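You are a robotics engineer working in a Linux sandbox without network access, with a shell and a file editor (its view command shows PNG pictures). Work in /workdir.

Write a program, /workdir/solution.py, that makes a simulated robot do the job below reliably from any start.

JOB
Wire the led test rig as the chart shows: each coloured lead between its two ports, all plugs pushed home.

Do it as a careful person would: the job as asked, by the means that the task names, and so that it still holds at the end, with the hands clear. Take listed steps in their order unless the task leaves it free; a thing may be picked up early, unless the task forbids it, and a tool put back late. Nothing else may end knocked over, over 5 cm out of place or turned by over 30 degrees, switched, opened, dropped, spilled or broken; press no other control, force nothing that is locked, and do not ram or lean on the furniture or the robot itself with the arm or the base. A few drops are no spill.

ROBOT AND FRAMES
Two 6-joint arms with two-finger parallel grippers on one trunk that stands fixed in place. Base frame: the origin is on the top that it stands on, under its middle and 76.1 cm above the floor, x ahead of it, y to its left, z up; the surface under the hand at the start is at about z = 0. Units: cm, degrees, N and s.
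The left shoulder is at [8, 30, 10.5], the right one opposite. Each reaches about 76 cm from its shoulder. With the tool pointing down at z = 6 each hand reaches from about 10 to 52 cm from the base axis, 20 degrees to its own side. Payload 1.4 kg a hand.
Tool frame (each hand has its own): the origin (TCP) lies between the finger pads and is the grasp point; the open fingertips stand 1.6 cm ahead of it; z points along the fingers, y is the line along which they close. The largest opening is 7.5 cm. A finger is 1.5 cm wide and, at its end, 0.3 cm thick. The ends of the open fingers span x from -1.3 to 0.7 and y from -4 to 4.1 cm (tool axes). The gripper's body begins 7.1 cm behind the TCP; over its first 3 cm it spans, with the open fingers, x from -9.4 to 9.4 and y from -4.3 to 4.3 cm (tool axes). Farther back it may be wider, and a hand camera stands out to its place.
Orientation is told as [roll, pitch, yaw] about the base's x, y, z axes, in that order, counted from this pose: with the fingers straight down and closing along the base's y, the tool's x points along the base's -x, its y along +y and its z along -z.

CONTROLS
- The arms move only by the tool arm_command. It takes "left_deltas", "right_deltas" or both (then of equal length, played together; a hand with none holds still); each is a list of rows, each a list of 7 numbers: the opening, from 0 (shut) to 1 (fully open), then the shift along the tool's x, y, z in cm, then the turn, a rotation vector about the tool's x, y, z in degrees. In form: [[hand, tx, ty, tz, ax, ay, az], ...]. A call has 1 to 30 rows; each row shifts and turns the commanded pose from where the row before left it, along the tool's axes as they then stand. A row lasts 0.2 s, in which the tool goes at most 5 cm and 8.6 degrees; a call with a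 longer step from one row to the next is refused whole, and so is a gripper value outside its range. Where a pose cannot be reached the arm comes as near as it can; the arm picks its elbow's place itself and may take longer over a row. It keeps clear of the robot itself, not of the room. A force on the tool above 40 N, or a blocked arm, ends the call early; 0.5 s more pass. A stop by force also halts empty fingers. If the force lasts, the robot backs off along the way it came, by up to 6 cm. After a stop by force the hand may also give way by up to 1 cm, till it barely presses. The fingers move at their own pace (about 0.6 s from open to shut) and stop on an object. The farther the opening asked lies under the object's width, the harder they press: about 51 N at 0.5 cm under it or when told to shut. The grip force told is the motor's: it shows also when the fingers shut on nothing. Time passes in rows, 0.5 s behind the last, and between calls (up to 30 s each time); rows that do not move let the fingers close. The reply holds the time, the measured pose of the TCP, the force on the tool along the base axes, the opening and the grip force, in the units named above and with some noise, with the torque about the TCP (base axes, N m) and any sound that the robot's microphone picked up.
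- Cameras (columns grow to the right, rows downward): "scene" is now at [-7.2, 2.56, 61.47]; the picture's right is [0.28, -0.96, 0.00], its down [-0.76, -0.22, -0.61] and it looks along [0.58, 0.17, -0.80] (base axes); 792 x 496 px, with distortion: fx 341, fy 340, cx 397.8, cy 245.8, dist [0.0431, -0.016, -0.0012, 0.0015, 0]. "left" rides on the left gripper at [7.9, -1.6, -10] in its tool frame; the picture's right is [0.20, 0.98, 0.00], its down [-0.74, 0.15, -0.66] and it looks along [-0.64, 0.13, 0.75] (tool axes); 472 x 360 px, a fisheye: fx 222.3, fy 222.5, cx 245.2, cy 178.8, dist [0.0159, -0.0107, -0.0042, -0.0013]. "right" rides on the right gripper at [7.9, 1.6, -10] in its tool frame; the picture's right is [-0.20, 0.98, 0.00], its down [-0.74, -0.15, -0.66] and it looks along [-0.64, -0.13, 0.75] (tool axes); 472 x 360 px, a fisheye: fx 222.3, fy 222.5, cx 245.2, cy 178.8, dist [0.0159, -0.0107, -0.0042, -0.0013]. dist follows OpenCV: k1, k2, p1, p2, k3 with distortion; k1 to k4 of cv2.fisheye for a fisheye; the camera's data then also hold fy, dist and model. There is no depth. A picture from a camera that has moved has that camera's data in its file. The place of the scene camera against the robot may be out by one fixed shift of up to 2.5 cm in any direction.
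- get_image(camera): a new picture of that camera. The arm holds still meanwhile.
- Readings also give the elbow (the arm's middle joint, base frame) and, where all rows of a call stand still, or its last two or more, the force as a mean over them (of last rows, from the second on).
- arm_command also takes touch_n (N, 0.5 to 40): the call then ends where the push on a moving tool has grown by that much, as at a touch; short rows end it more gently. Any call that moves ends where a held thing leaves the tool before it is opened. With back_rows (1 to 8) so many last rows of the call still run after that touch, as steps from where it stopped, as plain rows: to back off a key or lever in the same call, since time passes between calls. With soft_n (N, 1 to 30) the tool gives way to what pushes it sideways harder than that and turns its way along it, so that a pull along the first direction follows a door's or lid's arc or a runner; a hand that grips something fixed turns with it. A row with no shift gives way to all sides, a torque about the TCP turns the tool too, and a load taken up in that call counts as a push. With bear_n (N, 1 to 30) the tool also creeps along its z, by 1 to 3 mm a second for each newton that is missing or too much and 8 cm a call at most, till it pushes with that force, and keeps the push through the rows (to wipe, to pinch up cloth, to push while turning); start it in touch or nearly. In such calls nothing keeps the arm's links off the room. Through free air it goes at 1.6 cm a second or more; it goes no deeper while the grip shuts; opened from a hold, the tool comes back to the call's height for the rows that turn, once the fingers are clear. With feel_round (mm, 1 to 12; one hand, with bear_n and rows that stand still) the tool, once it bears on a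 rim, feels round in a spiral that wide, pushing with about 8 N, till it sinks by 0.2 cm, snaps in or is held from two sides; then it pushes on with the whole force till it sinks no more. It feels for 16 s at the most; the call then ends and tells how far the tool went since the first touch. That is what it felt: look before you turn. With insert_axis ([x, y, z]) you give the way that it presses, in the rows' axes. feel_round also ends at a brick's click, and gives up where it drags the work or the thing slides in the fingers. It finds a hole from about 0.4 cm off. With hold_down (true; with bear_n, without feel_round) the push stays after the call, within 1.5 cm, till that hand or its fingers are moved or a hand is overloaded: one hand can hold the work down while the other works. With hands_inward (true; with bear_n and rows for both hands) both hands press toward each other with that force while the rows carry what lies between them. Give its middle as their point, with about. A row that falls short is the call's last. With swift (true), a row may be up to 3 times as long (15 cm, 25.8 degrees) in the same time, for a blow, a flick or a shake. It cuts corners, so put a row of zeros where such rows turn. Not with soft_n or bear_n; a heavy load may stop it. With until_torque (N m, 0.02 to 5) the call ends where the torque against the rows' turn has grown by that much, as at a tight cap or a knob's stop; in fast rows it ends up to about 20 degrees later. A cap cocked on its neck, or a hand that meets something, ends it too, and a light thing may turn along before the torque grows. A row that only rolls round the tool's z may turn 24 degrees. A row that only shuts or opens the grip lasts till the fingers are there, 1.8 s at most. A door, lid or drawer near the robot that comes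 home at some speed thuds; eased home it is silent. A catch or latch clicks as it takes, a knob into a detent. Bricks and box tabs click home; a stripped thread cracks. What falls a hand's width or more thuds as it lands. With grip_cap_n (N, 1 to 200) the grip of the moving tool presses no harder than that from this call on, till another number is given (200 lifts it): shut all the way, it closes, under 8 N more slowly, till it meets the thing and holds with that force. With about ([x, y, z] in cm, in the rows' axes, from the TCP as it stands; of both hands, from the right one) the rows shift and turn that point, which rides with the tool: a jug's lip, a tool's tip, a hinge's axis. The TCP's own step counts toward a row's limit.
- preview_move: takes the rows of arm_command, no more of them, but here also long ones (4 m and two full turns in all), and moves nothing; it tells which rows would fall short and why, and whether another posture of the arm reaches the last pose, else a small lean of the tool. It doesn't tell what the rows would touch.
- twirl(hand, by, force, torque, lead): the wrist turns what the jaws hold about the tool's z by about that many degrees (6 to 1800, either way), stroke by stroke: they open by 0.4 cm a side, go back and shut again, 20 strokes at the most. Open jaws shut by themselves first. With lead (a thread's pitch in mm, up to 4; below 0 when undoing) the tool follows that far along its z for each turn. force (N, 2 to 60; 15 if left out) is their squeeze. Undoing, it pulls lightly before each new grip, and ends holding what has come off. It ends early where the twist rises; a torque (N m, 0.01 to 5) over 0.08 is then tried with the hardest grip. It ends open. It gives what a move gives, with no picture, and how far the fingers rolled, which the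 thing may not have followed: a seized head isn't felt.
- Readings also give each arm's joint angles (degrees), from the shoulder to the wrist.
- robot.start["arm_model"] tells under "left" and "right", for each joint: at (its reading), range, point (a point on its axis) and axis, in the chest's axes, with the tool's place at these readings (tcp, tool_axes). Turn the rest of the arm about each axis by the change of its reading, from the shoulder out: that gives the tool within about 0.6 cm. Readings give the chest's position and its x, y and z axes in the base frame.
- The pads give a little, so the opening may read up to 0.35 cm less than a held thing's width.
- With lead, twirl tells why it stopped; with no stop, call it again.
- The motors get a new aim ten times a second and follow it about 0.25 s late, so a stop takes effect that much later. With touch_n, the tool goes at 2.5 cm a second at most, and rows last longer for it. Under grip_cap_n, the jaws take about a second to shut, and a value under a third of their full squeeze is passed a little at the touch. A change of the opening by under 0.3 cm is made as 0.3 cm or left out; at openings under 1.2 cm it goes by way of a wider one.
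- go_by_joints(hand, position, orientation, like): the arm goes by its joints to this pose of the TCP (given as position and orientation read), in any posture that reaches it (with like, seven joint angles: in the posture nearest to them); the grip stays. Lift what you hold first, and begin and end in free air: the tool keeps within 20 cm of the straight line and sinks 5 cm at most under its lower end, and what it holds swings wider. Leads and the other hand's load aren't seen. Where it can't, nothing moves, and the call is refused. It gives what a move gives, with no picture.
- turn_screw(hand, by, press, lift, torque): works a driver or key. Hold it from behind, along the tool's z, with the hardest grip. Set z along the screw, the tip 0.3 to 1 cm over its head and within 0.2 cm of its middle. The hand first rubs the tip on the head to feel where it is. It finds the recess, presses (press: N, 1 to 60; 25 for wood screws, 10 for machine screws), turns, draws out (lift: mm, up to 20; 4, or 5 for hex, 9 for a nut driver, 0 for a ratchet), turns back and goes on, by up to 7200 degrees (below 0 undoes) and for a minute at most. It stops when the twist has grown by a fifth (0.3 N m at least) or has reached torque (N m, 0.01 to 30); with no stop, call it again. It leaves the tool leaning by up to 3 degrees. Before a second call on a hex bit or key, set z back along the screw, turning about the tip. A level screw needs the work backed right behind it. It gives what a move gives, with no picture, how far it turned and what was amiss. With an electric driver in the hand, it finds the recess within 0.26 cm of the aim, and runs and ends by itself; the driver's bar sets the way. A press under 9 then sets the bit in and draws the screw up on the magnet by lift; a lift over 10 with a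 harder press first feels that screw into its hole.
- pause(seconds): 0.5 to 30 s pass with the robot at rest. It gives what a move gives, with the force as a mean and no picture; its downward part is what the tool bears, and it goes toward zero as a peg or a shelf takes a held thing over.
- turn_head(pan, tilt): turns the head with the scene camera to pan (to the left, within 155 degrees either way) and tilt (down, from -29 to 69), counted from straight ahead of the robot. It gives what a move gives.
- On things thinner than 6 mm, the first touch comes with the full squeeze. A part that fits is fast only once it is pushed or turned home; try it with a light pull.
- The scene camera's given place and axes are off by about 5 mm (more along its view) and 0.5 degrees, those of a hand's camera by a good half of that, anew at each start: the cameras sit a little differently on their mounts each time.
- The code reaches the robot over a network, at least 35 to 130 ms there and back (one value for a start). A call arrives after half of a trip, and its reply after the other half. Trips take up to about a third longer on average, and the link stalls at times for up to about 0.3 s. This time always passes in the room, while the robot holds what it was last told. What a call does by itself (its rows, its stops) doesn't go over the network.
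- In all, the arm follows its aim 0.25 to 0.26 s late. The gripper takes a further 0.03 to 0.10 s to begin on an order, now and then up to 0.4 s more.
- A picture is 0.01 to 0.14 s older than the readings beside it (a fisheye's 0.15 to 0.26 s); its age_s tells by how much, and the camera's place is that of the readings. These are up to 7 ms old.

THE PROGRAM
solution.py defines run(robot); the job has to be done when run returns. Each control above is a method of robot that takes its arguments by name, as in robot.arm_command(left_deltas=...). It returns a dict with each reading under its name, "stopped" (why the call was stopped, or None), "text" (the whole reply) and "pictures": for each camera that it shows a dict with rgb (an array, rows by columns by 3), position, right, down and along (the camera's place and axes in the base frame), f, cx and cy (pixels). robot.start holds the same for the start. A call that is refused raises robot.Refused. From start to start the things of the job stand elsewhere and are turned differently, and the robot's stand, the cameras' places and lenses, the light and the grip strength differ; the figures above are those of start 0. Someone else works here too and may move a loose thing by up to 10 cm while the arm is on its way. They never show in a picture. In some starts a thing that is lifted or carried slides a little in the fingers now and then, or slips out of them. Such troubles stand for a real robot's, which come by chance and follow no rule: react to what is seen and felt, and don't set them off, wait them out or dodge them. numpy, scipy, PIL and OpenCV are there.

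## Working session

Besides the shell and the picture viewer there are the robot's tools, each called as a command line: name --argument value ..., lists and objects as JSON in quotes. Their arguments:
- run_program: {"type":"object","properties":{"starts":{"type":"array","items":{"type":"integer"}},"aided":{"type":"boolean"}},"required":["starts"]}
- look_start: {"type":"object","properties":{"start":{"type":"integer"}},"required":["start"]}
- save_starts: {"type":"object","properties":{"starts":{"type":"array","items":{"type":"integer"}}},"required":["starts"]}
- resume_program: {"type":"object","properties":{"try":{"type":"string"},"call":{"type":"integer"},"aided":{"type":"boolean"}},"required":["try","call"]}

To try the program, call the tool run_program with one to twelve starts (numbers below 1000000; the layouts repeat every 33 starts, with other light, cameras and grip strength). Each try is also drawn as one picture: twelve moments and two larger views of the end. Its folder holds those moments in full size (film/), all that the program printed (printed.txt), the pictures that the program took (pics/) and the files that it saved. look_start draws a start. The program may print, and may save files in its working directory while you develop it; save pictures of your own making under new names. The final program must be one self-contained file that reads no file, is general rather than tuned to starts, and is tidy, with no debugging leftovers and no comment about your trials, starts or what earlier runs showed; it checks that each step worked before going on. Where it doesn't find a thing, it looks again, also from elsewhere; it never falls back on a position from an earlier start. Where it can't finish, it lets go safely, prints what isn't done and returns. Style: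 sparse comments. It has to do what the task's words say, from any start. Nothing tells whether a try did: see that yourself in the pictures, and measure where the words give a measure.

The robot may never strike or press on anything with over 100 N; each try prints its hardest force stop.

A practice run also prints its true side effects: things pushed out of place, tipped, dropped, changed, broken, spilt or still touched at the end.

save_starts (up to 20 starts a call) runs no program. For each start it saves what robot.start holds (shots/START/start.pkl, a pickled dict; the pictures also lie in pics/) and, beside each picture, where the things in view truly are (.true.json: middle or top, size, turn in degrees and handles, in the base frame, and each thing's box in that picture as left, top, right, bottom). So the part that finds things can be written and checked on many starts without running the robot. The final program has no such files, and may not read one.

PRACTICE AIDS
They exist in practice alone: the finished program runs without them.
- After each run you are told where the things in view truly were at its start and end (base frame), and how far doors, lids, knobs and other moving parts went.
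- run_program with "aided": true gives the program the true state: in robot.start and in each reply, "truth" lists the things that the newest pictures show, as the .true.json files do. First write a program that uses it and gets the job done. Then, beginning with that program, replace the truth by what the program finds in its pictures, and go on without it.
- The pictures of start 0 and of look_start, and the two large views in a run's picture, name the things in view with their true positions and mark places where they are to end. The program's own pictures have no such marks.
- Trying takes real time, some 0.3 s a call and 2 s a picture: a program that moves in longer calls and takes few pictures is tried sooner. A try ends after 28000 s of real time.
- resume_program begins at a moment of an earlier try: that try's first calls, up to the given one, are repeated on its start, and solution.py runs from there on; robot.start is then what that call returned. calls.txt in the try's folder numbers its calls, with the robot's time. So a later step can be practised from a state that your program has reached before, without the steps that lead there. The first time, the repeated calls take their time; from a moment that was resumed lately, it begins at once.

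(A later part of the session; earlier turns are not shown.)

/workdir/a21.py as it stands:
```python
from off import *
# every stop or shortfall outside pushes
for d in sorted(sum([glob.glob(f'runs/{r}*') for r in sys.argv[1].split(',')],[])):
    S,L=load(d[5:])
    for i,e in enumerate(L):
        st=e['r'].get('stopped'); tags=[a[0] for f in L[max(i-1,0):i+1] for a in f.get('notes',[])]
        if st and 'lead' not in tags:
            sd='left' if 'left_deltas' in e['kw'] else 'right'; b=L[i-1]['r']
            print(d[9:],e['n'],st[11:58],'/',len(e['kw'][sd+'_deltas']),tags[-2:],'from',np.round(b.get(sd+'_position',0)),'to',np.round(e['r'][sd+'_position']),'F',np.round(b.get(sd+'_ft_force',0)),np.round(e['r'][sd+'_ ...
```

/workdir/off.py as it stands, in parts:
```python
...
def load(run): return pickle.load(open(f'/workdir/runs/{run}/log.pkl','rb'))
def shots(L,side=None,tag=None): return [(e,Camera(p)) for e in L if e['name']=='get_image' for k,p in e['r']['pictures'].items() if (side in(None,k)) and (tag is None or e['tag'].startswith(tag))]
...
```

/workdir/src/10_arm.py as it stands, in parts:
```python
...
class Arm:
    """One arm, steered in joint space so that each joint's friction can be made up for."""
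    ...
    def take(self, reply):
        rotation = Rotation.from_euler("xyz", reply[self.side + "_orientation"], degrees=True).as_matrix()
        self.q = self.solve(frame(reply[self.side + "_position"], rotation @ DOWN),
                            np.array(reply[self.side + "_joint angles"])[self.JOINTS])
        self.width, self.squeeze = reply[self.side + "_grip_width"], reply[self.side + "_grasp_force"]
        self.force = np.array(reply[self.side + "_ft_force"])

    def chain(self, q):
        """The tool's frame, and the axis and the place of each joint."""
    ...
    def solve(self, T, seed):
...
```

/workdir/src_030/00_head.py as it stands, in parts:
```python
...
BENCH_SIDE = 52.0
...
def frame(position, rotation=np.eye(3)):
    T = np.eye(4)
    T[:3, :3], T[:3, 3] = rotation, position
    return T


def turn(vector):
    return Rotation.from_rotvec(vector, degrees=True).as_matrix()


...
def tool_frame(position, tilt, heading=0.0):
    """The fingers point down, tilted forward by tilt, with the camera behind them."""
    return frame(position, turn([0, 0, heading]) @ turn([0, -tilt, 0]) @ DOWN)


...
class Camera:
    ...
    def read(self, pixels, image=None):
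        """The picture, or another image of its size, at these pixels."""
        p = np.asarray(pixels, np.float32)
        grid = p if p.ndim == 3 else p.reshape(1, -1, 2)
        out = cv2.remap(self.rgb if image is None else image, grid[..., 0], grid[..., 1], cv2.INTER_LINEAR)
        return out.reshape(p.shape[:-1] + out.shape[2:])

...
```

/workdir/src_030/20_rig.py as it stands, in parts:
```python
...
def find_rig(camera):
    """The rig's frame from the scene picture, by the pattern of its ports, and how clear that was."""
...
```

run_program --starts '[5005,5006,5009,5010,5011,5012,5013,5014,5015,5016,5017,5018]' --aided true

```text
start 5005: the program ran to its end; ended at 1360 s after 966 calls; force stops 0; side effects: none; picture: runs/030_start5005/film.png
truly, at the start (base frame, cm): black test lead middle [21.7, 42.8, 0.3]; black test plug middle [32.2, 44.6, 0.6], turned -93.0 degrees; black test plug middle [32.0, 40.0, 0.6], turned -93.0 degrees; red test lead middle [19.4, 29.3, 0.3]; red test plug middle [29.8, 31.1, 0.6], turned -93.0 degrees; red test plug middle [29.6, 26.5, 0.6], turned -93.0 degrees; orange test lead middle [25.5, 20.4, 0.3]; orange test plug middle [36.0, 22.1, 0.6], turned -93.0 degrees; orange test plug middle [35.7, 17.5, 0.6], turned -93.0 degrees; blue test lead middle [26.0, 6.1, 0.3]; blue test plug middle [35.9, 10.0, 0.6], turned -81.0 degrees; blue test plug middle [36.6, 5.5, 0.6], turned -81.0 degrees; yellow test lead middle [23.8, -1.4, 0.3]; yellow test plug middle [34.3, 0.1, 0.6], turned -94.0 degrees; yellow test plug middle [33.9, -4.4, 0.6], turned -94.0 degrees; green test lead middle [19.7, -13.1, 0.3]
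truly, at the end (base frame, cm): black test lead middle [35.3, 26.9, 3.0]; black test plug middle [43.4, 36.4, 4.0], turned -90.0 degrees; black test plug middle [43.4, 14.6, 4.0], turned -90.0 degrees; red test lead middle [35.9, 32.4, 2.9]; red test plug middle [43.4, 40.6, 4.0], turned -90.0 degrees; red test plug middle [43.4, 29.6, 4.0], turned -90.0 degrees; orange test lead middle [33.3, 22.1, 2.1]; orange test plug middle [43.4, 25.4, 4.0], turned -90.0 degrees; orange test plug middle [43.4, 18.8, 4.0], turned -90.0 degrees; blue test lead middle [35.1, -1.2, 2.5]; blue test plug middle [43.4, -8.6, 4.0], turned -90.0 degrees; blue test plug middle [43.4, 6.2, 4.0], turned -90.0 degrees; yellow test lead middle [33.9, 2.9, 2.0]; yellow test plug middle [43.4, 10.4, 4.0], turned -90.0 degrees; yellow test plug middle [43.4, -4.4, 4.0], turned -90.0 degrees; green test lead middle [34.5, -9.8, 2.3]
0 missing ['All plugs are home.'] cpu 174

start 5006: the program ran to its end; ended at 1490 s after 911 calls; force stops 0; side effects: none; picture: runs/030_start5006/film.png
truly, at the start (base frame, cm): black test lead middle [23.8, 46.2, 0.3]; black test plug middle [34.5, 46.6, 0.6], turned -101.0 degrees; black test plug middle [33.6, 42.0, 0.6], turned -101.0 degrees; red test lead middle [21.4, 27.3, 0.3]; red test plug middle [30.9, 32.0, 0.6], turned -76.0 degrees; red test plug middle [32.0, 27.5, 0.6], turned -76.0 degrees; orange test lead middle [22.6, 20.6, 0.3]; orange test plug middle [32.8, 23.2, 0.6], turned -88.0 degrees; orange test plug middle [33.0, 18.6, 0.6], turned -88.0 degrees; blue test lead middle [23.1, 12.1, 0.3]; blue test plug middle [33.6, 13.8, 0.6], turned -93.0 degrees; blue test plug middle [33.3, 9.2, 0.6],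 turned -93.0 degrees; yellow test lead middle [16.3, 0.7, 0.3]; yellow test plug middle [26.9, 0.7, 0.6], turned -103.0 degrees; yellow test plug middle [25.9, -3.8, 0.6], turned -103.0 degrees; green test lead middle [15.4, -8.6, 0.3]
truly, at the end (base frame, cm): black test lead middle [30.2, 25.5, 2.1]; black test plug middle [38.4, 36.4, 4.0], turned -90.0 degrees; black test plug middle [38.4, 14.6, 4.0], turned -90.0 degrees; red test lead middle [28.5, 35.1, 2.1]; red test plug middle [38.4, 40.6, 4.0], turned -90.0 degrees; red test plug middle [38.4, 29.6, 4.0], turned -90.0 degrees; orange test lead middle [28.3, 22.2, 2.1]; orange test plug middle [38.4, 25.4, 4.0], turned -90.0 degrees; orange test plug middle [38.4, 18.8, 4.0], turned -90.0 degrees; blue test lead middle [28.9, -1.1, 2.0]; blue test plug middle [38.4, 6.2, 4.0], turned -90.0 degrees; blue test plug middle [38.4, -8.6, 4.0], turned -90.0 degrees; yellow test lead middle [28.8, 2.9, 2.4]; yellow test plug middle [38.4, 10.4, 4.0], turned -90.0 degrees; yellow test plug middle [38.4, -4.4, 4.0], turned -90.0 degrees; green test lead middle [29.4, -10.0, 2.5]
0 missing ['All plugs are home.'] cpu 244

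start 5009: the program ran to its end; ended at 941 s after 629 calls; force stops 0; side effects: none; picture: runs/030_start5009/film.png
truly, at the start (base frame, cm): black test lead middle [26.9, 35.2, 0.3]; black test plug middle [37.4, 34.3, 0.6], turned -108.0 degrees; black test plug middle [36.0, 29.9, 0.6], turned -108.0 degrees; red test lead middle [19.4, 22.2, 0.3]; red test plug middle [30.0, 22.9, 0.6], turned -99.0 degrees; red test plug middle [29.3, 18.4, 0.6], turned -99.0 degrees; orange test lead middle [26.9, 12.1, 0.3]; orange test plug middle [37.2, 15.3, 0.6], turned -85.0 degrees; orange test plug middle [37.3, 10.7, 0.6], turned -86.0 degrees; blue test lead middle [21.6, 5.7, 0.3]; blue test plug middle [31.8, 5.4, 0.6], turned -106.0 degrees; blue test plug middle [31.6, 1.4, 0.6], turned -104.0 degrees; yellow test lead middle [25.7, -6.0, 0.3]; yellow test plug middle [35.4, -2.9, 0.6], turned -76.0 degrees; yellow test plug middle [36.5, -7.4, 0.6], turned -76.0 degrees; green test lead middle [13.8, -9.3, 0.3]
truly, at the end (base frame, cm): black test lead middle [34.9, 20.5, 2.8]; black test plug middle [43.4, 31.4, 4.0], turned -90.0 degrees; black test plug middle [43.4, 9.6, 4.0], turned -90.0 degrees; red test lead middle [33.5, 30.0, 2.1]; red test plug middle [43.4, 35.6, 4.0], turned -90.0 degrees; red test plug middle [43.4, 24.6, 4.0], turned -90.0 degrees; orange test lead middle [33.3, 17.1, 2.1]; orange test plug middle [43.4, 20.4, 4.0], turned -90.0 degrees; orange test plug middle [43.4, 13.8, 4.0], turned -90.0 degrees; blue test lead middle [34.0, -5.0, 2.2]; blue test plug middle [43.4, 1.2, 4.0], turned -90.0 degrees; blue test plug middle [43.4, -13.6, 4.0], turned -90.0 degrees; yellow test lead middle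 [34.0, -2.8, 2.1]; yellow test plug middle [43.4, 5.4, 4.0], turned -89.0 degrees; yellow test plug middle [43.4, -9.4, 4.0], turned -90.0 degrees; green test lead middle [34.4, -15.1, 2.5]
0 missing ['All plugs are home.'] cpu 116

start 5010: the program ran to its end; ended at 865 s after 561 calls; force stops 0; side effects: none; picture: runs/030_start5010/film.png
truly, at the start (base frame, cm): black test lead middle [21.5, 28.1, 0.3]; black test plug middle [32.1, 27.0, 0.6], turned -108.0 degrees; black test plug middle [30.7, 22.6, 0.6], turned -108.0 degrees; red test lead middle [21.0, 17.4, 0.3]; red test plug middle [31.6, 17.9, 0.6], turned -100.0 degrees; red test plug middle [30.8, 13.3, 0.6], turned -100.0 degrees; orange test lead middle [24.0, 5.9, 0.3]; orange test plug middle [34.3, 8.3, 0.6], turned -90.0 degrees; orange test plug middle [34.3, 3.7, 0.6], turned -90.0 degrees; blue test lead middle [20.9, -2.4, 0.3]; blue test plug middle [31.5, -1.6, 0.6], turned -99.0 degrees; blue test plug middle [30.8, -6.2, 0.6], turned -99.0 degrees; yellow test lead middle [28.5, -9.2, 0.3]; yellow test plug middle [39.0, -6.8, 0.6], turned -95.0 degrees; yellow test plug middle [38.6, -11.4, 0.6], turned -95.0 degrees; green test lead middle [26.6, -31.0, 0.5]
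truly, at the end (base frame, cm): black test lead middle [35.5, 9.8, 2.5]; black test plug middle [43.4, 21.4, 4.0], turned -91.0 degrees; black test plug middle [43.4, -0.4, 4.0], turned -90.0 degrees; red test lead middle [33.5, 20.1, 2.1]; red test plug middle [43.4, 25.6, 4.0], turned -90.0 degrees; red test plug middle [43.4, 14.6, 4.0], turned -90.0 degrees; orange test lead middle [33.3, 7.0, 2.0]; orange test plug middle [43.4, 10.4, 4.0], turned -90.0 degrees; orange test plug middle [43.4, 3.8, 4.0], turned -90.0 degrees; blue test lead middle [35.2, -16.2, 2.8]; blue test plug middle [43.4, -23.6, 4.0], turned -90.0 degrees; blue test plug middle [43.4, -8.8, 4.0], turned -90.0 degrees; yellow test lead middle [33.9, -12.4, 2.1]; yellow test plug middle [43.4, -4.6, 4.0], turned -90.0 degrees; yellow test plug middle [43.4, -19.4, 4.0], turned -90.0 degrees; green test lead middle [34.7, -24.3, 2.4]
0 missing ['All plugs are home.'] cpu 118

start 5011: the program ran to its end; ended at 1021 s after 702 calls; force stops 0; side effects: none; picture: runs/030_start5011/film.png
truly, at the start (base frame, cm): black test lead middle [31.0, 38.9, 0.3]; black test plug middle [41.5, 37.2, 0.6], turned -112.0 degrees; black test plug middle [39.8, 32.9, 0.6], turned -112.0 degrees; red test lead middle [21.0, 15.6, 0.3]; red test plug middle [30.7, 20.2, 0.6], turned -78.0 degrees; red test plug middle [31.5, 15.4, 0.6], turned -74.0 degrees; orange test lead middle [29.2, 11.5, 0.4]; orange test plug middle [38.8, 13.9, 0.6], turned -91.0 degrees; orange test plug middle [40.2, 9.4, 0.6], turned -92.0 degrees; blue test lead middle [27.6, 0.2, 0.3]; blue test plug middle [38.2, 1.2, 0.6], turned -97.0 degrees; blue test plug middle [37.6, -3.3, 0.6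], turned -97.0 degrees; yellow test lead middle [23.2, -8.6, 0.3]; yellow test plug middle [33.7, -7.3, 0.6], turned -96.0 degrees; yellow test plug middle [33.2, -11.9, 0.6], turned -96.0 degrees; green test lead middle [26.8, -21.1, 0.3]
truly, at the end (base frame, cm): black test lead middle [35.1, 15.5, 2.1]; black test plug middle [43.4, 26.4, 4.0], turned -90.0 degrees; black test plug middle [43.4, 4.6, 4.0], turned -90.0 degrees; red test lead middle [33.7, 24.4, 2.0]; red test plug middle [43.4, 30.6, 4.0], turned -90.0 degrees; red test plug middle [43.3, 19.6, 4.0], turned -90.0 degrees; orange test lead middle [33.3, 11.9, 2.1]; orange test plug middle [43.4, 15.4, 4.0], turned -90.0 degrees; orange test plug middle [43.4, 8.8, 4.0], turned -90.0 degrees; blue test lead middle [34.6, -10.8, 2.6]; blue test plug middle [43.4, -18.6, 4.0], turned -90.0 degrees; blue test plug middle [43.4, -3.8, 4.0], turned -89.0 degrees; yellow test lead middle [34.1, -8.6, 2.3]; yellow test plug middle [43.4, 0.4, 4.0], turned -89.0 degrees; yellow test plug middle [43.4, -14.4, 4.0], turned -90.0 degrees; green test lead middle [34.5, -19.9, 2.3]
0 missing ['All plugs are home.'] cpu 154

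start 5012: the program ran to its end; ended at 783 s after 529 calls; force stops 0; side effects: none; picture: runs/030_start5012/film.png
truly, at the start (base frame, cm): black test lead middle [31.4, 45.5, 0.3]; black test plug middle [41.2, 41.3, 0.6], turned -125.0 degrees; black test plug middle [38.5, 37.6, 0.6], turned -125.0 degrees; red test lead middle [19.1, 26.8, 0.3]; red test plug middle [29.3, 24.0, 0.6], turned -118.0 degrees; red test plug middle [27.1, 19.9, 0.6], turned -118.0 degrees; orange test lead middle [29.5, 18.9, 0.3]; orange test plug middle [40.0, 18.4, 0.6], turned -105.0 degrees; orange test plug middle [38.8, 14.0, 0.6], turned -105.0 degrees; blue test lead middle [28.8, 7.9, 0.3]; blue test plug middle [39.2, 6.1, 0.6], turned -113.0 degrees; blue test plug middle [37.4, 1.8, 0.6], turned -113.0 degrees; yellow test lead middle [26.8, -8.0, 0.3]; yellow test plug middle [36.9, -4.6, 0.6], turned -84.0 degrees; yellow test plug middle [37.3, -9.2, 0.6], turned -84.0 degrees; green test lead middle [23.3, -20.7, 0.4]
truly, at the end (base frame, cm): black test lead middle [34.9, 20.4, 2.7]; black test plug middle [43.4, 31.4, 4.0], turned -90.0 degrees; black test plug middle [43.4, 9.6, 4.0], turned -90.0 degrees; red test lead middle [35.1, 30.0, 2.0]; red test plug middle [43.4, 24.6, 4.0], turned -90.0 degrees; red test plug middle [43.4, 35.6, 4.0], turned -90.0 degrees; orange test lead middle [33.3, 17.0, 2.1]; orange test plug middle [43.4, 20.4, 4.0], turned -90.0 degrees; orange test plug middle [43.4, 13.8, 4.0], turned -90.0 degrees; blue test lead middle [33.9, -5.1, 2.2]; blue test plug middle [43.4, 1.2, 4.0], turned -90.0 degrees; blue test plug middle [43.4, -13.6, 4.0], turned -90.0 degrees; yellow test lead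 middle [34.0, -3.0, 2.2]; yellow test plug middle [43.4, 5.4, 4.0], turned -90.0 degrees; yellow test plug middle [43.4, -9.4, 4.0], turned -90.0 degrees; green test lead middle [34.4, -14.8, 2.4]
0 missing ['All plugs are home.'] cpu 107

start 5013: the program ran to its end; ended at 1146 s after 725 calls; force stops 1, the hardest at 40 N; side effects: none; picture: runs/030_start5013/film.png
truly, at the start (base frame, cm): black test lead middle [22.3, 24.7, 0.3]; black test plug middle [31.2, 30.5, 0.6], turned -69.0 degrees; black test plug middle [32.8, 26.2, 0.6], turned -69.0 degrees; red test lead middle [21.7, 15.4, 0.3]; red test plug middle [30.3, 21.4, 0.6], turned -68.0 degrees; red test plug middle [32.1, 17.2, 0.6], turned -68.0 degrees; orange test lead middle [28.0, 6.7, 0.3]; orange test plug middle [37.1, 12.0, 0.6], turned -72.0 degrees; orange test plug middle [38.5, 7.7, 0.6], turned -72.0 degrees; blue test lead middle [23.3, -3.6, 0.5]; blue test plug middle [32.3, 0.5, 0.6], turned -80.0 degrees; blue test plug middle [34.4, -2.7, 0.6], turned -77.0 degrees; yellow test lead middle [22.7, -7.8, 0.3]; yellow test plug middle [34.2, -9.9, 0.6], turned -108.0 degrees; yellow test plug middle [30.3, -13.4, 0.6], turned -104.0 degrees; green test lead middle [19.5, -23.3, 0.3]
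truly, at the end (base frame, cm): black test lead middle [34.9, 15.6, 2.8]; black test plug middle [43.4, 26.4, 4.0], turned -90.0 degrees; black test plug middle [43.4, 4.6, 4.0], turned -91.0 degrees; red test lead middle [33.5, 25.0, 2.1]; red test plug middle [43.4, 30.6, 4.0], turned -90.0 degrees; red test plug middle [43.4, 19.6, 4.0], turned -90.0 degrees; orange test lead middle [33.3, 11.9, 2.0]; orange test plug middle [43.4, 15.4, 4.0], turned -91.0 degrees; orange test plug middle [43.4, 8.8, 4.0], turned -90.0 degrees; blue test lead middle [33.8, -11.3, 2.1]; blue test plug middle [43.4, -3.8, 4.0], turned -90.0 degrees; blue test plug middle [43.4, -18.6, 4.0], turned -90.0 degrees; yellow test lead middle [33.8, -7.1, 2.3]; yellow test plug middle [43.4, 0.4, 4.0], turned -89.0 degrees; yellow test plug middle [43.4, -14.4, 4.0], turned -90.0 degrees; green test lead middle [34.5, -19.8, 2.1]
0 missing ['All plugs are home.'] cpu 179

start 5014: the program ran to its end; ended at 884 s after 615 calls; force stops 0; side effects: none; picture: runs/030_start5014/film.png
truly, at the start (base frame, cm): black test lead middle [21.7, 23.2, 0.3]; black test plug middle [30.9, 28.6, 0.6], turned -72.0 degrees; black test plug middle [32.3, 24.2, 0.6], turned -72.0 degrees; red test lead middle [28.7, 16.8, 0.3]; red test plug middle [39.2, 15.4, 0.6], turned -111.0 degrees; red test plug middle [37.6, 11.1, 0.6], turned -111.0 degrees; orange test lead middle [20.6, -1.0, 0.4]; orange test plug middle [29.8, 4.5, 0.6], turned -71.0 degrees; orange test plug middle [30.8, 0.7, 0.6], turned -68.0 degrees; blue test lead middle [26.0, -5.6, 0.4]; blue test plug middle [36.2, -4.3, 0.6], turned -96.0 degrees; blue test plug middle [36.4, -8.9, 0.6],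 turned -95.0 degrees; yellow test lead middle [20.6, -17.9, 0.3]; yellow test plug middle [29.2, -11.4, 0.6], turned -64.0 degrees; yellow test plug middle [30.6, -15.5, 0.6], turned -66.0 degrees; green test lead middle [20.6, -25.1, 0.4]
truly, at the end (base frame, cm): black test lead middle [35.6, 11.0, 3.4]; black test plug middle [43.4, -0.4, 4.0], turned -91.0 degrees; black test plug middle [43.4, 21.4, 4.0], turned -90.0 degrees; red test lead middle [33.6, 20.1, 2.1]; red test plug middle [43.4, 25.6, 4.0], turned -90.0 degrees; red test plug middle [43.4, 14.6, 4.0], turned -90.0 degrees; orange test lead middle [36.2, 2.1, 3.8]; orange test plug middle [43.4, 10.4, 4.0], turned -89.0 degrees; orange test plug middle [43.4, 3.8, 4.0], turned -91.0 degrees; blue test lead middle [37.7, -12.1, 3.8]; blue test plug middle [43.4, -23.6, 4.0], turned -91.0 degrees; blue test plug middle [43.4, -8.8, 4.0], turned -90.0 degrees; yellow test lead middle [33.9, -12.3, 2.1]; yellow test plug middle [43.4, -4.6, 4.0], turned -89.0 degrees; yellow test plug middle [43.4, -19.4, 4.0], turned -90.0 degrees; green test lead middle [34.4, -24.7, 2.4]
0 missing ['All plugs are home.'] cpu 111

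start 5015: the program ran to its end; ended at 895 s after 589 calls; force stops 0; side effects: none; picture: runs/030_start5015/film.png
truly, at the start (base frame, cm): black test lead middle [28.2, 36.6, 0.3]; black test plug middle [35.7, 44.1, 0.6], turned -58.0 degrees; black test plug middle [38.1, 40.3, 0.6], turned -58.0 degrees; red test lead middle [19.4, 29.1, 0.4]; red test plug middle [30.0, 29.8, 0.6], turned -99.0 degrees; red test plug middle [29.3, 25.3, 0.7], turned -99.0 degrees; orange test lead middle [28.3, 24.2, 0.3]; orange test plug middle [38.6, 22.1, 0.6], turned -114.0 degrees; orange test plug middle [36.8, 17.9, 0.6], turned -114.0 degrees; blue test lead middle [27.7, 5.6, 0.3]; blue test plug middle [37.2, 10.2, 0.6], turned -77.0 degrees; blue test plug middle [38.4, 5.7, 0.6], turned -77.0 degrees; yellow test lead middle [19.4, 3.4, 0.4]; yellow test plug middle [30.1, 4.8, 0.7], turned -90.0 degrees; yellow test plug middle [29.2, 0.2, 0.6], turned -97.0 degrees; green test lead middle [29.5, -4.4, 0.3]
truly, at the end (base frame, cm): black test lead middle [35.0, 25.5, 2.6]; black test plug middle [43.4, 36.4, 4.0], turned -90.0 degrees; black test plug middle [43.4, 14.6, 4.0], turned -90.0 degrees; red test lead middle [34.7, 35.3, 2.4]; red test plug middle [43.4, 29.6, 4.0], turned -90.0 degrees; red test plug middle [43.4, 40.6, 4.0], turned -90.0 degrees; orange test lead middle [33.3, 21.9, 2.0]; orange test plug middle [43.4, 25.4, 4.0], turned -90.0 degrees; orange test plug middle [43.4, 18.8, 4.0], turned -90.0 degrees; blue test lead middle [33.8, -1.1, 2.2]; blue test plug middle [43.4, 6.2, 4.0], turned -90.0 degrees; blue test plug middle [43.4, -8.6, 4.0], turned -90.0 degrees; yellow test lead middle [33.9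, 2.9, 2.1]; yellow test plug middle [43.4, 10.4, 4.0], turned -89.0 degrees; yellow test plug middle [43.4, -4.4, 4.0], turned -90.0 degrees; green test lead middle [34.5, -10.0, 2.2]
0 missing ['All plugs are home.'] cpu 128

start 5016: the program ran to its end; ended at 771 s after 527 calls; force stops 0; side effects: none; picture: runs/030_start5016/film.png
truly, at the start (base frame, cm): black test lead middle [26.9, 41.1, 0.3]; black test plug middle [37.4, 39.5, 0.6], turned -111.0 degrees; black test plug middle [35.8, 35.2, 0.6], turned -111.0 degrees; red test lead middle [22.6, 32.8, 0.3]; red test plug middle [32.8, 29.9, 0.6], turned -119.0 degrees; red test plug middle [30.5, 25.9, 0.6], turned -119.0 degrees; orange test lead middle [25.4, 22.3, 0.3]; orange test plug middle [35.8, 20.0, 0.6], turned -116.0 degrees; orange test plug middle [33.8, 15.8, 0.6], turned -116.0 degrees; blue test lead middle [27.4, 13.3, 0.3]; blue test plug middle [37.5, 10.1, 0.6], turned -120.0 degrees; blue test plug middle [35.2, 6.1, 0.6], turned -120.0 degrees; yellow test lead middle [23.3, 3.3, 0.3]; yellow test plug middle [33.5, 0.6, 0.6], turned -117.0 degrees; yellow test plug middle [31.4, -3.5, 0.6], turned -117.0 degrees; green test lead middle [30.1, -7.0, 0.3]
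truly, at the end (base frame, cm): black test lead middle [34.9, 25.5, 2.8]; black test plug middle [43.4, 36.4, 4.0], turned -90.0 degrees; black test plug middle [43.4, 14.6, 4.0], turned -90.0 degrees; red test lead middle [33.5, 35.0, 2.1]; red test plug middle [43.4, 40.6, 4.0], turned -90.0 degrees; red test plug middle [43.4, 29.6, 4.0], turned -90.0 degrees; orange test lead middle [33.3, 22.2, 2.1]; orange test plug middle [43.4, 25.4, 4.0], turned -90.0 degrees; orange test plug middle [43.4, 18.8, 4.0], turned -90.0 degrees; blue test lead middle [33.9, -0.2, 2.3]; blue test plug middle [43.4, 6.2, 4.0], turned -89.0 degrees; blue test plug middle [43.4, -8.6, 4.0], turned -91.0 degrees; yellow test lead middle [34.0, 2.0, 2.2]; yellow test plug middle [43.4, 10.4, 4.0], turned -89.0 degrees; yellow test plug middle [43.4, -4.4, 4.0], turned -90.0 degrees; green test lead middle [34.5, -10.2, 2.4]
0 missing ['All plugs are home.'] cpu 99

start 5017: the program ran to its end; ended at 829 s after 542 calls; force stops 0; side effects: none; picture: runs/030_start5017/film.png
truly, at the start (base frame, cm): black test lead middle [21.4, 34.1, 0.3]; black test plug middle [31.6, 31.3, 0.6], turned -118.0 degrees; black test plug middle [29.5, 27.2, 0.6], turned -118.0 degrees; red test lead middle [22.9, 13.1, 0.3]; red test plug middle [31.6, 19.3, 0.6], turned -67.0 degrees; red test plug middle [33.4, 15.0, 0.6], turned -67.0 degrees; orange test lead middle [27.6, 7.3, 0.3]; orange test plug middle [37.9, 9.5, 0.6], turned -91.0 degrees; orange test plug middle [37.9, 4.9, 0.6], turned -91.0 degrees; blue test lead middle [23.0, -5.6, 0.3]; blue test plug middle [32.3, -0.4, 0.6], turned -72.0 degrees; blue test plug middle [33.3, -4.4, 0.6], turned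 -73.0 degrees; yellow test lead middle [26.2, -10.8, 0.4]; yellow test plug middle [36.6, -9.4, 0.6], turned -96.0 degrees; yellow test plug middle [36.3, -14.0, 0.6], turned -96.0 degrees; green test lead middle [27.1, -25.0, 0.3]
truly, at the end (base frame, cm): black test lead middle [35.6, 15.4, 3.2]; black test plug middle [43.4, 4.6, 4.0], turned -90.0 degrees; black test plug middle [43.4, 26.4, 4.0], turned -90.0 degrees; red test lead middle [33.5, 25.1, 2.1]; red test plug middle [43.4, 30.6, 4.0], turned -90.0 degrees; red test plug middle [43.4, 19.6, 4.0], turned -90.0 degrees; orange test lead middle [33.3, 11.9, 2.1]; orange test plug middle [43.4, 15.4, 4.0], turned -90.0 degrees; orange test plug middle [43.4, 8.8, 4.0], turned -90.0 degrees; blue test lead middle [34.0, -10.1, 2.2]; blue test plug middle [43.4, -3.8, 4.0], turned -90.0 degrees; blue test plug middle [43.4, -18.6, 4.0], turned -90.0 degrees; yellow test lead middle [34.0, -8.0, 2.2]; yellow test plug middle [43.4, 0.4, 4.0], turned -90.0 degrees; yellow test plug middle [43.4, -14.4, 4.0], turned -90.0 degrees; green test lead middle [34.4, -19.8, 2.4]
0 missing ['All plugs are home.'] cpu 123

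start 5018: the program ran to its end; ended at 801 s after 531 calls; force stops 0; side effects: none; picture: runs/030_start5018/film.png
truly, at the start (base frame, cm): black test lead middle [16.4, 42.4, 0.3]; black test plug middle [26.1, 38.2, 0.6], turned -126.0 degrees; black test plug middle [23.4, 34.5, 0.6], turned -126.0 degrees; red test lead middle [25.6, 34.1, 0.3]; red test plug middle [36.2, 33.9, 0.6], turned -104.0 degrees; red test plug middle [35.1, 29.5, 0.6], turned -104.0 degrees; orange test lead middle [25.9, 17.2, 0.3]; orange test plug middle [35.6, 21.5, 0.6], turned -79.0 degrees; orange test plug middle [36.5, 16.9, 0.6], turned -79.0 degrees; blue test lead middle [26.1, 6.9, 0.3]; blue test plug middle [36.1, 10.3, 0.6], turned -84.0 degrees; blue test plug middle [36.6, 5.7, 0.6], turned -84.0 degrees; yellow test lead middle [23.5, -2.3, 0.3]; yellow test plug middle [33.9, -0.6, 0.6], turned -94.0 degrees; yellow test plug middle [33.6, -5.2, 0.6], turned -94.0 degrees; green test lead middle [26.7, -18.6, 0.3]
truly, at the end (base frame, cm): black test lead middle [35.0, 25.7, 2.7]; black test plug middle [43.4, 36.4, 4.0], turned -90.0 degrees; black test plug middle [43.4, 14.6, 4.0], turned -90.0 degrees; red test lead middle [33.7, 34.0, 2.2]; red test plug middle [43.4, 40.6, 4.0], turned -90.0 degrees; red test plug middle [43.4, 29.6, 4.0], turned -90.0 degrees; orange test lead middle [33.3, 22.1, 2.0]; orange test plug middle [43.4, 25.4, 4.0], turned -90.0 degrees; orange test plug middle [43.4, 18.8, 4.0], turned -90.0 degrees; blue test lead middle [35.2, -1.2, 2.5]; blue test plug middle [43.4, -8.6, 4.0], turned -90.0 degrees; blue test plug middle [43.4, 6.2, 4.0], turned -90.0 degrees; yellow test lead middle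 [33.9, 3.0, 2.0]; yellow test plug middle [43.4, 10.4, 4.0], turned -90.0 degrees; yellow test plug middle [43.4, -4.4, 4.0], turned -90.0 degrees; green test lead middle [34.5, -9.8, 2.1]
0 missing ['All plugs are home.'] cpu 115
```

```bash
cd /workdir; python3 s.py 030 bad | cut -c1-130 | grep -v -E '^ +[0-9]+ wire [a-z]+ \([-0-9,]+\)>[0-9]+ s 16/4!$'; python3 a21.py 030 | cut -c1-175
```

```text
== 030_start5005 clean 10 of 24 t t1360
  315 wire blu (-8,-3,9)>7 s 12/0?^^ s 16/4!
  438 wire bla (-14,30,69)>1 cr0.32^ s 12/0!
  504 wire red (-3,23,-19)>0 e-1.5,0^^^ S(-0.3,-0.4)^^^ S(-0.3,-0.6)^^^ S(-0.3,-0.9)^^^ S(-0.2,-0.8) S(-0.3,-0.9)
  632 wire red (-6,31,48)>0 e0,2 W1.2 g0.93,-0.96^ s 12/0?^ s 12/0?^^ s 12/0?^ s 12/0?^ s 12/0?
  744 wire red (-6,34,-0)>0 e0,1^^ S(0.1,-0.6) s 30/0?
  804 press red>0 W1.2 g2.35,1.04 30/0?
  830 press red>0 W0.0 g1.35,-0.33
  844 wire red (-2,32,-36)>0 e-1.5,0 W0.1 g0.69,-2.43
  863 wire red (-2,32,-36)>0 e-1.5,0 W0.84 g1.16,-1.96
  881 tug red (-2,32,-38)>(-8,33) s0 k0 cr0. e-1.5,1 W1.39 g0.92,-1.56
  899 tug red (-3,32,-32)>(-12,28) s3 k0 cr0. e0,3 SNAG
  947 press bla>1 W1.2 g1.19,-0.36 16/4?
== 030_start5006 clean 13 of 35 t t1490
  90 wire yel (-14,-12,-13)>9 SNAG
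  111 wire yel (-15,-12,-14)>9 SNAG
  131 tug gre (-15,-21,-12)>(-13,-14) s0 k0 cr0.29 W0.0 g2.64,-12.54
  150 wire gre (-14,-17,-9)>8 W0.0 g2.24,-11.85
  169 tug gre (-14,-17,-10)>(-17,-14) s3 k0 cr0.22 SNAG
  185 tug gre (-14,-17,-10)>(-16,-14) s0 k0 cr0.27 W0.0 g2.41,-12.31
  204 wire gre (-14,-17,-12)>8 W0.0 g2.43,-12.19
  223 tug gre (-14,-17,-10)>(-22,-18) s5 k0 cr0.24
  239 wire blu (-7,1,-2)>10 SNAG
  260 wire blu (-8,1,0)>10 SNAG
  281 wire blu (-6,-11,-15)>10 SNAG
  375 wire blu (-6,-12,-14)>10 SNAG
  396 wire blu (-7,-12,-17)>10 SNAG
  417 wire blu (-8,-12,-20)>10 SNAG
  437 wire yel (-17,-11,-15)>9 SNAG
  458 wire yel (-13,-11,-5)>9 SNAG
  479 tug yel (-14,-11,-6)>(-14,-14) s0 k0 cr0.02 W0.0 g1.18,-1.13
  498 wire yel (-15,-14,-19)>9 W0.0 g1.97,-11.59
  593 search purple -26.7 1.32
  738 tug yel (-15,-14,-19)>(-20,-15) s2 k0 cr0.6
  790 wire gre (-11,-16,48)>8 e-1.5,0 s 16/4!
  860 wire yel (-13,-8,-1)>6 W0.0 g0.7,-1.21
== 030_start5009 clean 12 of 16 t t941
  19 wire red (-15,20,-7)>0 SNAG
  286 wire blu (-12,1,51)>7 W1.16 g1.01,-0.78 s 12/0? s 12/0? s 12/0? s 12/0? s 16/0!
  565 tug gre (-14,-7,3)>(-17,-14) s4 k0 cr0.44
  579 wire gre (-16,-11,58)>8 s 12/0? s 16/4!
== 030_start5010 clean 10 of 16 t t864
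  203 wire ora (-7,17,26)>3^^^ s 16/4!
  281 tug pur (-5,-26,69)>(-11,-25) s4 k0 cr0.35 e0,2
  296 tug pur (-4,-29,69)>(-8,-25) s4 k0 cr0.52 e-3,-1
  312 wire pur (-3,-24,45)>11 e0,2 W1.15 g0.5,-1.65^ s 16/4!
  525 wire red (-5,27,9)>0 e0,3 W1.15 g1.34,-0.73^ s 12/0!
== 030_start5011 clean 7 of 19 t t1021
  59 tug red (-12,17,-8)>(-19,25) s8 k0 cr0.52
  73 tug red (-12,21,-17)>(-16,30) s8 k0 cr0.52
  88 wire red (-10,24,-39)>2 cr0.55 e0,-1 s 16/0!
  192 wire gre (-8,-22,-2)>12^^^ S(-0.1,-0.3)^^^ s 6/0!
  250 wire gre (-7,-18,28)>8 W1.15 g1.12,-0.75^ s 12/0? s 12/0!
  409 wire ora (-5,19,-33)>3 e0,-2 W0.0 g1.07,-1.01
  427 tug ora (-4,23,14)>(-10,23) s4 k0 cr0.23 e-5,0
  443 wire ora (-5,23,27)>3 e0,1 W0.81 g0.59,-1.98
  462 wire ora (-6,23,28)>3 e-1.5,0 W1.15 g1.23,-0.78^^^ s 16/4!
  566 wire pur (-12,-30,24)>11^^^ S(-0.3,-1.2)^^^ S(-0.3,-0.9) s 12/0!
  645 wire pur (-8,-33,-41)>13 e0,1^^^ S(-0.1,-0.8) s 12/0!
== 030_start5012 clean 12 of 14 t t783
== 030_start5013 clean 9 of 25 t t1146
  57 tug red (-9,28,41)>(-14,29) s4 k0 cr0.6
  71 tug red (-10,27,46)>(-15,29) s5 k0 cr0.6
  87 wire red (-11,32,51)>0 cr0.38 W1.44 g0.79,-1.04
  104 tug red (-10,32,49)>(-10,24) s6 k0 cr0.36
  189 wire ora (-5,15,10)>3 e-1.5,0 s 16/4!
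  296 wire gre (-17,-32,-38)>12 s 16/-4!
  407 wire blu (-12,1,56)>7 W1.13 g1.12,-0.72 s 16/4!
  439 tug bla (-13,31,32)>(-25,22) s6 k0 cr0.6
  455 tug bla (-17,29,44)>(-23,26) s4 k0 cr0.6
  471 tug yel (-14,-12,-25)>(-23,-9) s4 k0 cr0.53
  487 wire yel (-19,-11,-29)>9^^^ S(-0.1,-0.9) s 16/0!
  584 wire bla (-18,31,13)>1 cr0.56 W0.9 g0.15,-1.91
  603 tug bla (-17,30,14)>(-16,21) s2 k-45 cr0.49
  618 wire bla (-17,18,-21)>5 SNAG
  638 tug bla (-15,24,-20)>(-17,29) s6 k-25 cr0.59
== 030_start5014 clean 11 of 16 t t884
  119 wire yel (-15,-4,52)>6^ s 16/4!
  252 wire blu (-4,3,4)>10 W0.0 g0.27,-2.36
  270 wire blu (-4,4,13)>10 W1.18 g0.89,-1.68^ S(0.0,-0.5) S(0.1,-0.7) S(0.0,-1.0) S(0.2,-0.8) s 30/0?
  377 press blu>10 16/4!
== 030_start5015 clean 13 of 17 t t895
  271 wire blu (-9,1,38)>7 s 12/0?^ s 16/4!
  326 wire yel (-14,-10,-31)>9 W1.08 g0.3,-1.8
  414 tug red (-13,19,-4)>(-15,23) s2 k0 cr0.47
  498 tug yel (-14,-10,-46)>(-8,-8) s0 k0 cr0.16
== 030_start5016 clean 9 of 14 t t771
  90 wire gre (-5,-12,-0)>8 s 12/0? s 16/0!
  423 wire bla (-3,30,48)>1 e-3,-1 c0.20 W1.15 g1.17,-0.68 s 16/0!
  490 wire yel (-5,-6,16)>6 e-1.5,0 s 16/4!
== 030_start5017 clean 12 of 16 t t829
  228 tug bla (-15,28,-26)>(-15,36) s3 k0 cr0.6
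  457 tug bla (-12,37,-10)>(-13,40) s3 k0 cr0.55
  510 wire bla (-10,39,45)>5 e-3,1 s 16/4!
== 030_start5018 clean 12 of 16 t t801
  436 wire bla (-16,31,-13)>1 cr0.35 s 16/-4!
  478 search black 21.82 0.97
  478 tug bla (-13,22,-55)>(-16,25) s8 k25 cr0.6
  494 wire bla (-11,19,-45)>5 e-1.5,0 s 16/4!
start5005 855 row 3 (left hand): the held thing left the tool / 9 ['light', 'flat'] from [42. 41.  2.] to [42. 41.  3.] F [-3.  1. 11.] [-1.  1.  4.]
start5005 876 row 3 (left hand): the held thing left the tool / 3 ['shut'] from 0 to [42. 41.  3.] F 0 [-0. -1. -0.]
start5005 909 row 7 (left hand): the force on the tool change / 7 ['carry', 'carry'] from [39. 38.  2.] to [32. 36.  1.] F [ 4.  1. -0.] [-2. -1.  2.]
start5006 15 row 6 (right hand): the arm was blocked; the co / 6 ['survey'] from 0 to [ 30. -16.  12.] F 0 [ 2. -2. -0.]
start5006 17 row 3 (right hand): the arm was blocked; the co / 6 ['survey'] from 0 to [ 30. -18.  12.] F 0 [ 1. -3.  1.]
start5011 457 row 3 (left hand): the held thing left the tool / 3 ['shut'] from 0 to [39. 21.  3.] F 0 [ 0. -1.  2.]
start5013 598 row 1 (left hand): the force on the tool passed / 3 ['shut'] from 0 to [27. 28.  3.] F 0 [-4.  2.  6.]
start5014 263 row 2 (right hand): the held thing left the too / 2 ['flat'] from [39. -3.  2.] to [40. -2.  3.] F [-1.  0. 14.] [-1. -1.  4.]
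```

```bash
cd /workdir; cat > a30.py <<'E'
from off import *
S,L=load('030_start5006')
for i,e in enumerate(L):
    if any(a[0]=='carry' and a[1] for a in e.get('notes',[])) or e['n'] in(15,17,132,133,151,152):
        if e['name']!='arm_command': continue
        sd='left' if 'left_deltas' in e['kw'] else 'right'; b=next(f['r'] for f in L[i-1::-1] if sd+'_position' in f['r']); r=e['r']; ot='left' if sd=='right' else 'right'
        print(e['n'],sd[0],len(e['kw'][sd+'_deltas']),np.round(b[sd+'_position']),'>',np.round(r[sd+'_position']),np.round(r[sd+'_orientation']),'el',np.round(r[sd+'_elbow']),'q',np.round(r[sd+'_joint angles']),'other',np.round(r[ot+'_position']),r['stopped'] and r['stopped'][:20],'dt %.1f'%(r['t']-L[i-1]['r']['t']))
print(L[14]['r'].get('text','')[:400])
E
python3 a30.py
```

```text
Traceback (most recent call last):
  File "/workdir/a30.py", line 7, in <module>
    print(e['n'],sd[0],len(e['kw'][sd+'_deltas']),np.round(b[sd+'_position']),'>',np.round(r[sd+'_position']),np.round(r[sd+'_orientation']),'el',np.round(r[sd+'_elbow']),'q',np.round(r[sd+'_joint angles']),'other',np.round(r[ot+'_position']),r['stopped'] and r['stopped'][:20],'dt %.1f'%(r['t']-L[i-1]['r']['t']))
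                                                                                                                                                                                                                                                                                                        ~~~~~~~~~~~^^^^^
KeyError: 't'
```

```bash
cd /workdir; sed -i "s/,'dt %.1f'%(r\['t'\]-L\[i-1\]\['r'\]\['t'\]))/)/" a30.py; python3 a30.py
```

```text
15 r 6 [29.  1. 12.] > [ 30. -16.  12.] [ -1. -59.  -1.] el [ -2. -39.  33.] q [ 51. -32.   0. 144.  23. 133.  34.] other [27. 37. 18.] stopped in row 6 (ri
17 r 6 [ 30. -16.  12.] > [ 30. -18.  12.] [ -2. -57.  -2.] el [ -3. -39.  33.] q [ 47. -33.   0. 144.  26. 130.  33.] other [27. 37. 18.] stopped in row 3 (ri
105 l 13 [25. -5.  3.] > [24. -5.  9.] [ -3. -44.  -9.] el [ 8. 24. 37.] q [ 72.   9.   0. 107.  38. 127.  54.] other [ 30. -18.  12.] None
125 l 13 [23. -4.  2.] > [25. -4.  9.] [  0. -41. -11.] el [ 8. 24. 36.] q [ 70.  10.   0. 106.  40. 125.  52.] other [ 30. -18.  12.] None
132 l 18 [27. 37. 18.] > [24. -3. 14.] [ -0. -41. -10.] el [ 8. 26. 37.] q [ 72.   6.   0.  99.  52. 125.  54.] other [ 30. -18.  12.] None
151 l 17 [26. 37. 18.] > [24. -2. 13.] [  1. -41. -10.] el [ 8. 26. 37.] q [ 70.   5.   0. 101.  52. 125.  54.] other [ 30. -18.  12.] None
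180 l 9 [21. -5. 13.] > [21. -6. 13.] [  2. -43. -12.] el [ 8. 22. 36.] q [ 78.  13.   0.  93.  56. 130.  61.] other [ 30. -18.  12.] None
254 l 16 [32.  9.  2.] > [32. -5.  9.] [  1. -42.  -2.] el [11. 20. 35.] q [ 62.  21.   0.  92.  44. 126.  53.] other [ 30. -18.  12.] None
275 l 16 [30.  9.  2.] > [32. -4.  9.] [  0. -42.  -1.] el [11. 21. 35.] q [ 62.  19.   0.  95.  43. 126.  54.] other [ 30. -18.  12.] None
296 l 11 [33. -3.  2.] > [32. -5.  8.] [  0. -41.  -9.] el [11. 21. 36.] q [ 62.  18.   0.  98.  36. 122.  44.] other [ 30. -18.  12.] None
390 l 11 [32. -4.  2.] > [30. -4.  9.] [ -1. -42. -12.] el [ 9. 24. 36.] q [ 62.  11.   0. 106.  32. 120.  41.] other [ 30. -18.  12.] None
411 l 12 [31. -4.  2.] > [29. -3.  9.] [ -1. -42. -16.] el [ 9. 24. 37.] q [ 63.   9.   0. 109.  30. 119.  39.] other [ 30. -18.  12.] None
431 l 12 [31. -4.  2.] > [29. -4.  9.] [ -1. -42. -17.] el [ 9. 25. 37.] q [ 63.   9.   0. 108.  30. 118.  38.] other [ 30. -18.  12.] None
452 l 14 [22. -3.  2.] > [26. -3.  8.] [  0. -41. -11.] el [ 8. 24. 36.] q [ 69.  11.   0. 106.  38. 124.  50.] other [ 30. -18.  12.] None
473 l 13 [25. -3.  2.] > [24. -3.  8.] [  2. -43.  -7.] el [ 8. 23. 36.] q [ 73.  11.   0. 106.  44. 129.  60.] other [ 30. -18.  12.] None
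t: 22.5
left_position: [26.94, 36.84, 17.7]
left_orientation: [0.0, -39.3, 0.6]
left_ft_force: [-0.7, 0.0, -0.2]
left_ft_torque: [0.02, -0.01, 0.01]
left_grip_width: 0.0
left_grasp_force: 42.6
left_joint angles: [-26.1, -35.1, 0.0, 122.3, 56.4, 74.1, -20.3]
left_elbow: [-5.81, 24.2, 32.08]
right_position: [29.53, -16.35, 11.92]
right_orientation: [-1.0, -59.3, -0.9]
right_ft_force: [2.2, -1.9, -0.
```

```bash
cd /workdir; cat > a31.py <<'E'
from off import *
# smallest wall room along the played paths, from joint readings (ends of calls and straight lines between)
class R:
    def __init__(s,S): s.start=S
def room(arm,q,middle):
    T,_,(foot,_,elbow,*wrist)=arm.chain(q); cam=(T@arm.mount)[:3,3]
    return BENCH_SIDE+np.array([1.2*elbow[1]-.2*wrist[0][1]-middle-5.5,-abs(cam[1]-middle)-4,min(-abs(p[1]-middle)-6.5 for p in wrist)])
for d in sorted(sum([glob.glob(f'runs/{r}*') for r in sys.argv[1].split(',')],[])):
    S,L=load(d[5:]); arm=Arm(R(S),'right'); sc=shots(L,'scene'); middle=find_rig(sc[0][1])[0][1,3]; out=[]
    if middle<2: continue
    for e in L:
        if e['name']=='arm_command' and 'right_deltas' in e['kw']:
            rows=np.array(e['kw']['right_deltas']); T=arm.pose; q=arm.q; rs=[]
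            if np.abs(rows[:,1:4]).sum()>8 and len(rows)>3:
                for r in rows: T=T@frame(r[1:4],turn(r[4:])); q=arm.solve(T,q); rs.append(room(arm,q,middle))
                rs=np.array(rs)
                if rs.min()<-.5: out.append(f"{e['n']}:{rs.min():.1f}{'ecw'[rs.min(0).argmin()]}{'!' if e['r']['stopped'] else ''}")
            arm.take(e['r'])
    print(d[5:],round(middle,1),*out)
E
python3 a31.py 026,030
```

```text
026_start1003 4.4
026_start1013 9.0 13:-3.9e 15:-5.2e 17:-5.2e! 126:-3.8e 239:-2.8e 251:-0.6e 273:-0.7e 286:-1.4e 424:-1.2e
026_start1019 4.2
026_start1022 8.2 13:-1.2e 95:-1.5e 143:-0.5e
026_start158 2.4
026_start3006 3.2
026_start3012 3.4
030_start5005 6.6
030_start5006 8.6 13:-3.8e 15:-5.8e! 17:-5.4e! 606:-0.6e 703:-1.0e 755:-3.2e 767:-0.8e 861:-2.4e 875:-3.8e 878:-2.6e
030_start5009 4.2
030_start5012 3.4
030_start5015 9.6 13:-2.5e 90:-2.8e 104:-0.7e
030_start5016 9.4 13:-3.0e
030_start5018 9.4 13:-3.3e 17:-0.8e 156:-0.6e 295:-0.6e 307:-1.3e
```

```bash
cd /workdir; cat > a32.py <<'E'
exec(open('a31.py').read().split('for d in')[0])
S=pickle.load(open('shots/23/start.pkl','rb')); arm=Arm(R(S),'right')
for tilt,z,h in((40,18,0),(40,12.7,0),(60,12.5,0),(40,12.7,35),(40,12.7,-35)):
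    print('tilt',tilt,'z',z,'h',h,' y=',*range(-32,1,4))
    for x in (24,27,30,33,36): print(' x',x,*['%5.1f'%room(arm,arm.solve(tool_frame([x,y,z],tilt,h),arm.zero),8.5)[0] for y in range(-32,1,4)])
E
python3 a32.py
```

```text
tilt 40 z 18 h 0  y= -32 -28 -24 -20 -16 -12 -8 -4 0
 x 24  11.9   4.0  -1.9  -4.3  -4.0  -2.0   0.8   4.2   8.0
 x 27  10.8   5.1   0.6  -1.7  -1.8  -0.4   2.0   5.1   8.6
 x 30  10.0   5.9   2.5   0.5   0.3   1.4   3.4   6.2   9.4
 x 33   9.4   6.5   4.0   2.5   2.2   3.1   4.9   7.4  10.4
 x 36   9.0   6.9   5.1   4.1   4.0   4.8   6.4   8.7  11.6
tilt 40 z 12.7 h 0  y= -32 -28 -24 -20 -16 -12 -8 -4 0
 x 24  12.2   3.7  -2.7  -5.2  -4.7  -2.5   0.5   4.0   7.6
 x 27  11.0   4.9   0.1  -2.3  -2.3  -0.8   1.8   4.9   8.3
 x 30  10.1   5.8   2.2   0.2  -0.0   1.1   3.3   6.0   9.2
 x 33   9.5   6.4   3.8   2.3   2.1   3.0   4.8   7.3  10.1
 x 36   9.0   6.9   5.1   4.0   3.9   4.7   6.4   8.6  11.2
tilt 60 z 12.5 h 0  y= -32 -28 -24 -20 -16 -12 -8 -4 0
 x 24  17.0  -1.2 -11.0 -12.2  -9.7  -5.9  -1.7   2.6   6.7
 x 27  13.8   2.0  -6.3  -8.9  -7.8  -4.9  -1.2   2.7   6.6
 x 30  12.0   3.8  -2.6  -5.4  -5.2  -3.1  -0.1   3.4   6.9
 x 33  10.9   5.0   0.3  -2.2  -2.4  -1.0   1.5   4.4   7.7
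 x 36  10.0   5.9   2.4   0.4   0.1   1.2   3.2   5.7   8.6
tilt 40 z 12.7 h 35  y= -32 -28 -24 -20 -16 -12 -8 -4 0
 x 24  16.7  11.8   4.7  -1.3  -4.3  -4.6  -3.1  -0.5   2.6
 x 27  14.4  10.7   5.6   1.2  -1.4  -1.9  -0.9   1.2   3.9
 x 30  12.7   9.9   6.3   3.1   1.0   0.5   1.3   3.0   5.4
 x 33  11.3   9.3   6.8   4.5   3.0   2.6   3.3   4.8   6.9
 x 36  10.2   8.9   7.2   5.6   4.6   4.4   5.0   6.4   8.3
tilt 40 z 12.7 h -35  y= -32 -28 -24 -20 -16 -12 -8 -4 0
 x 24   4.1  -0.8  -2.3  -1.3   1.1   4.2   7.7  11.4  15.2
 x 27   5.2   1.5  -0.0   0.5   2.5   5.2   8.4  11.9  15.6
 x 30   6.0   3.3   2.0   2.4   4.0   6.4   9.3  12.6  16.2
 x 33   6.6   4.6   3.8   4.1   5.4   7.6  10.3  13.4  16.8
 x 36   7.1   5.7   5.2   5.6   6.8   8.8  11.3  14.2  17.6
```

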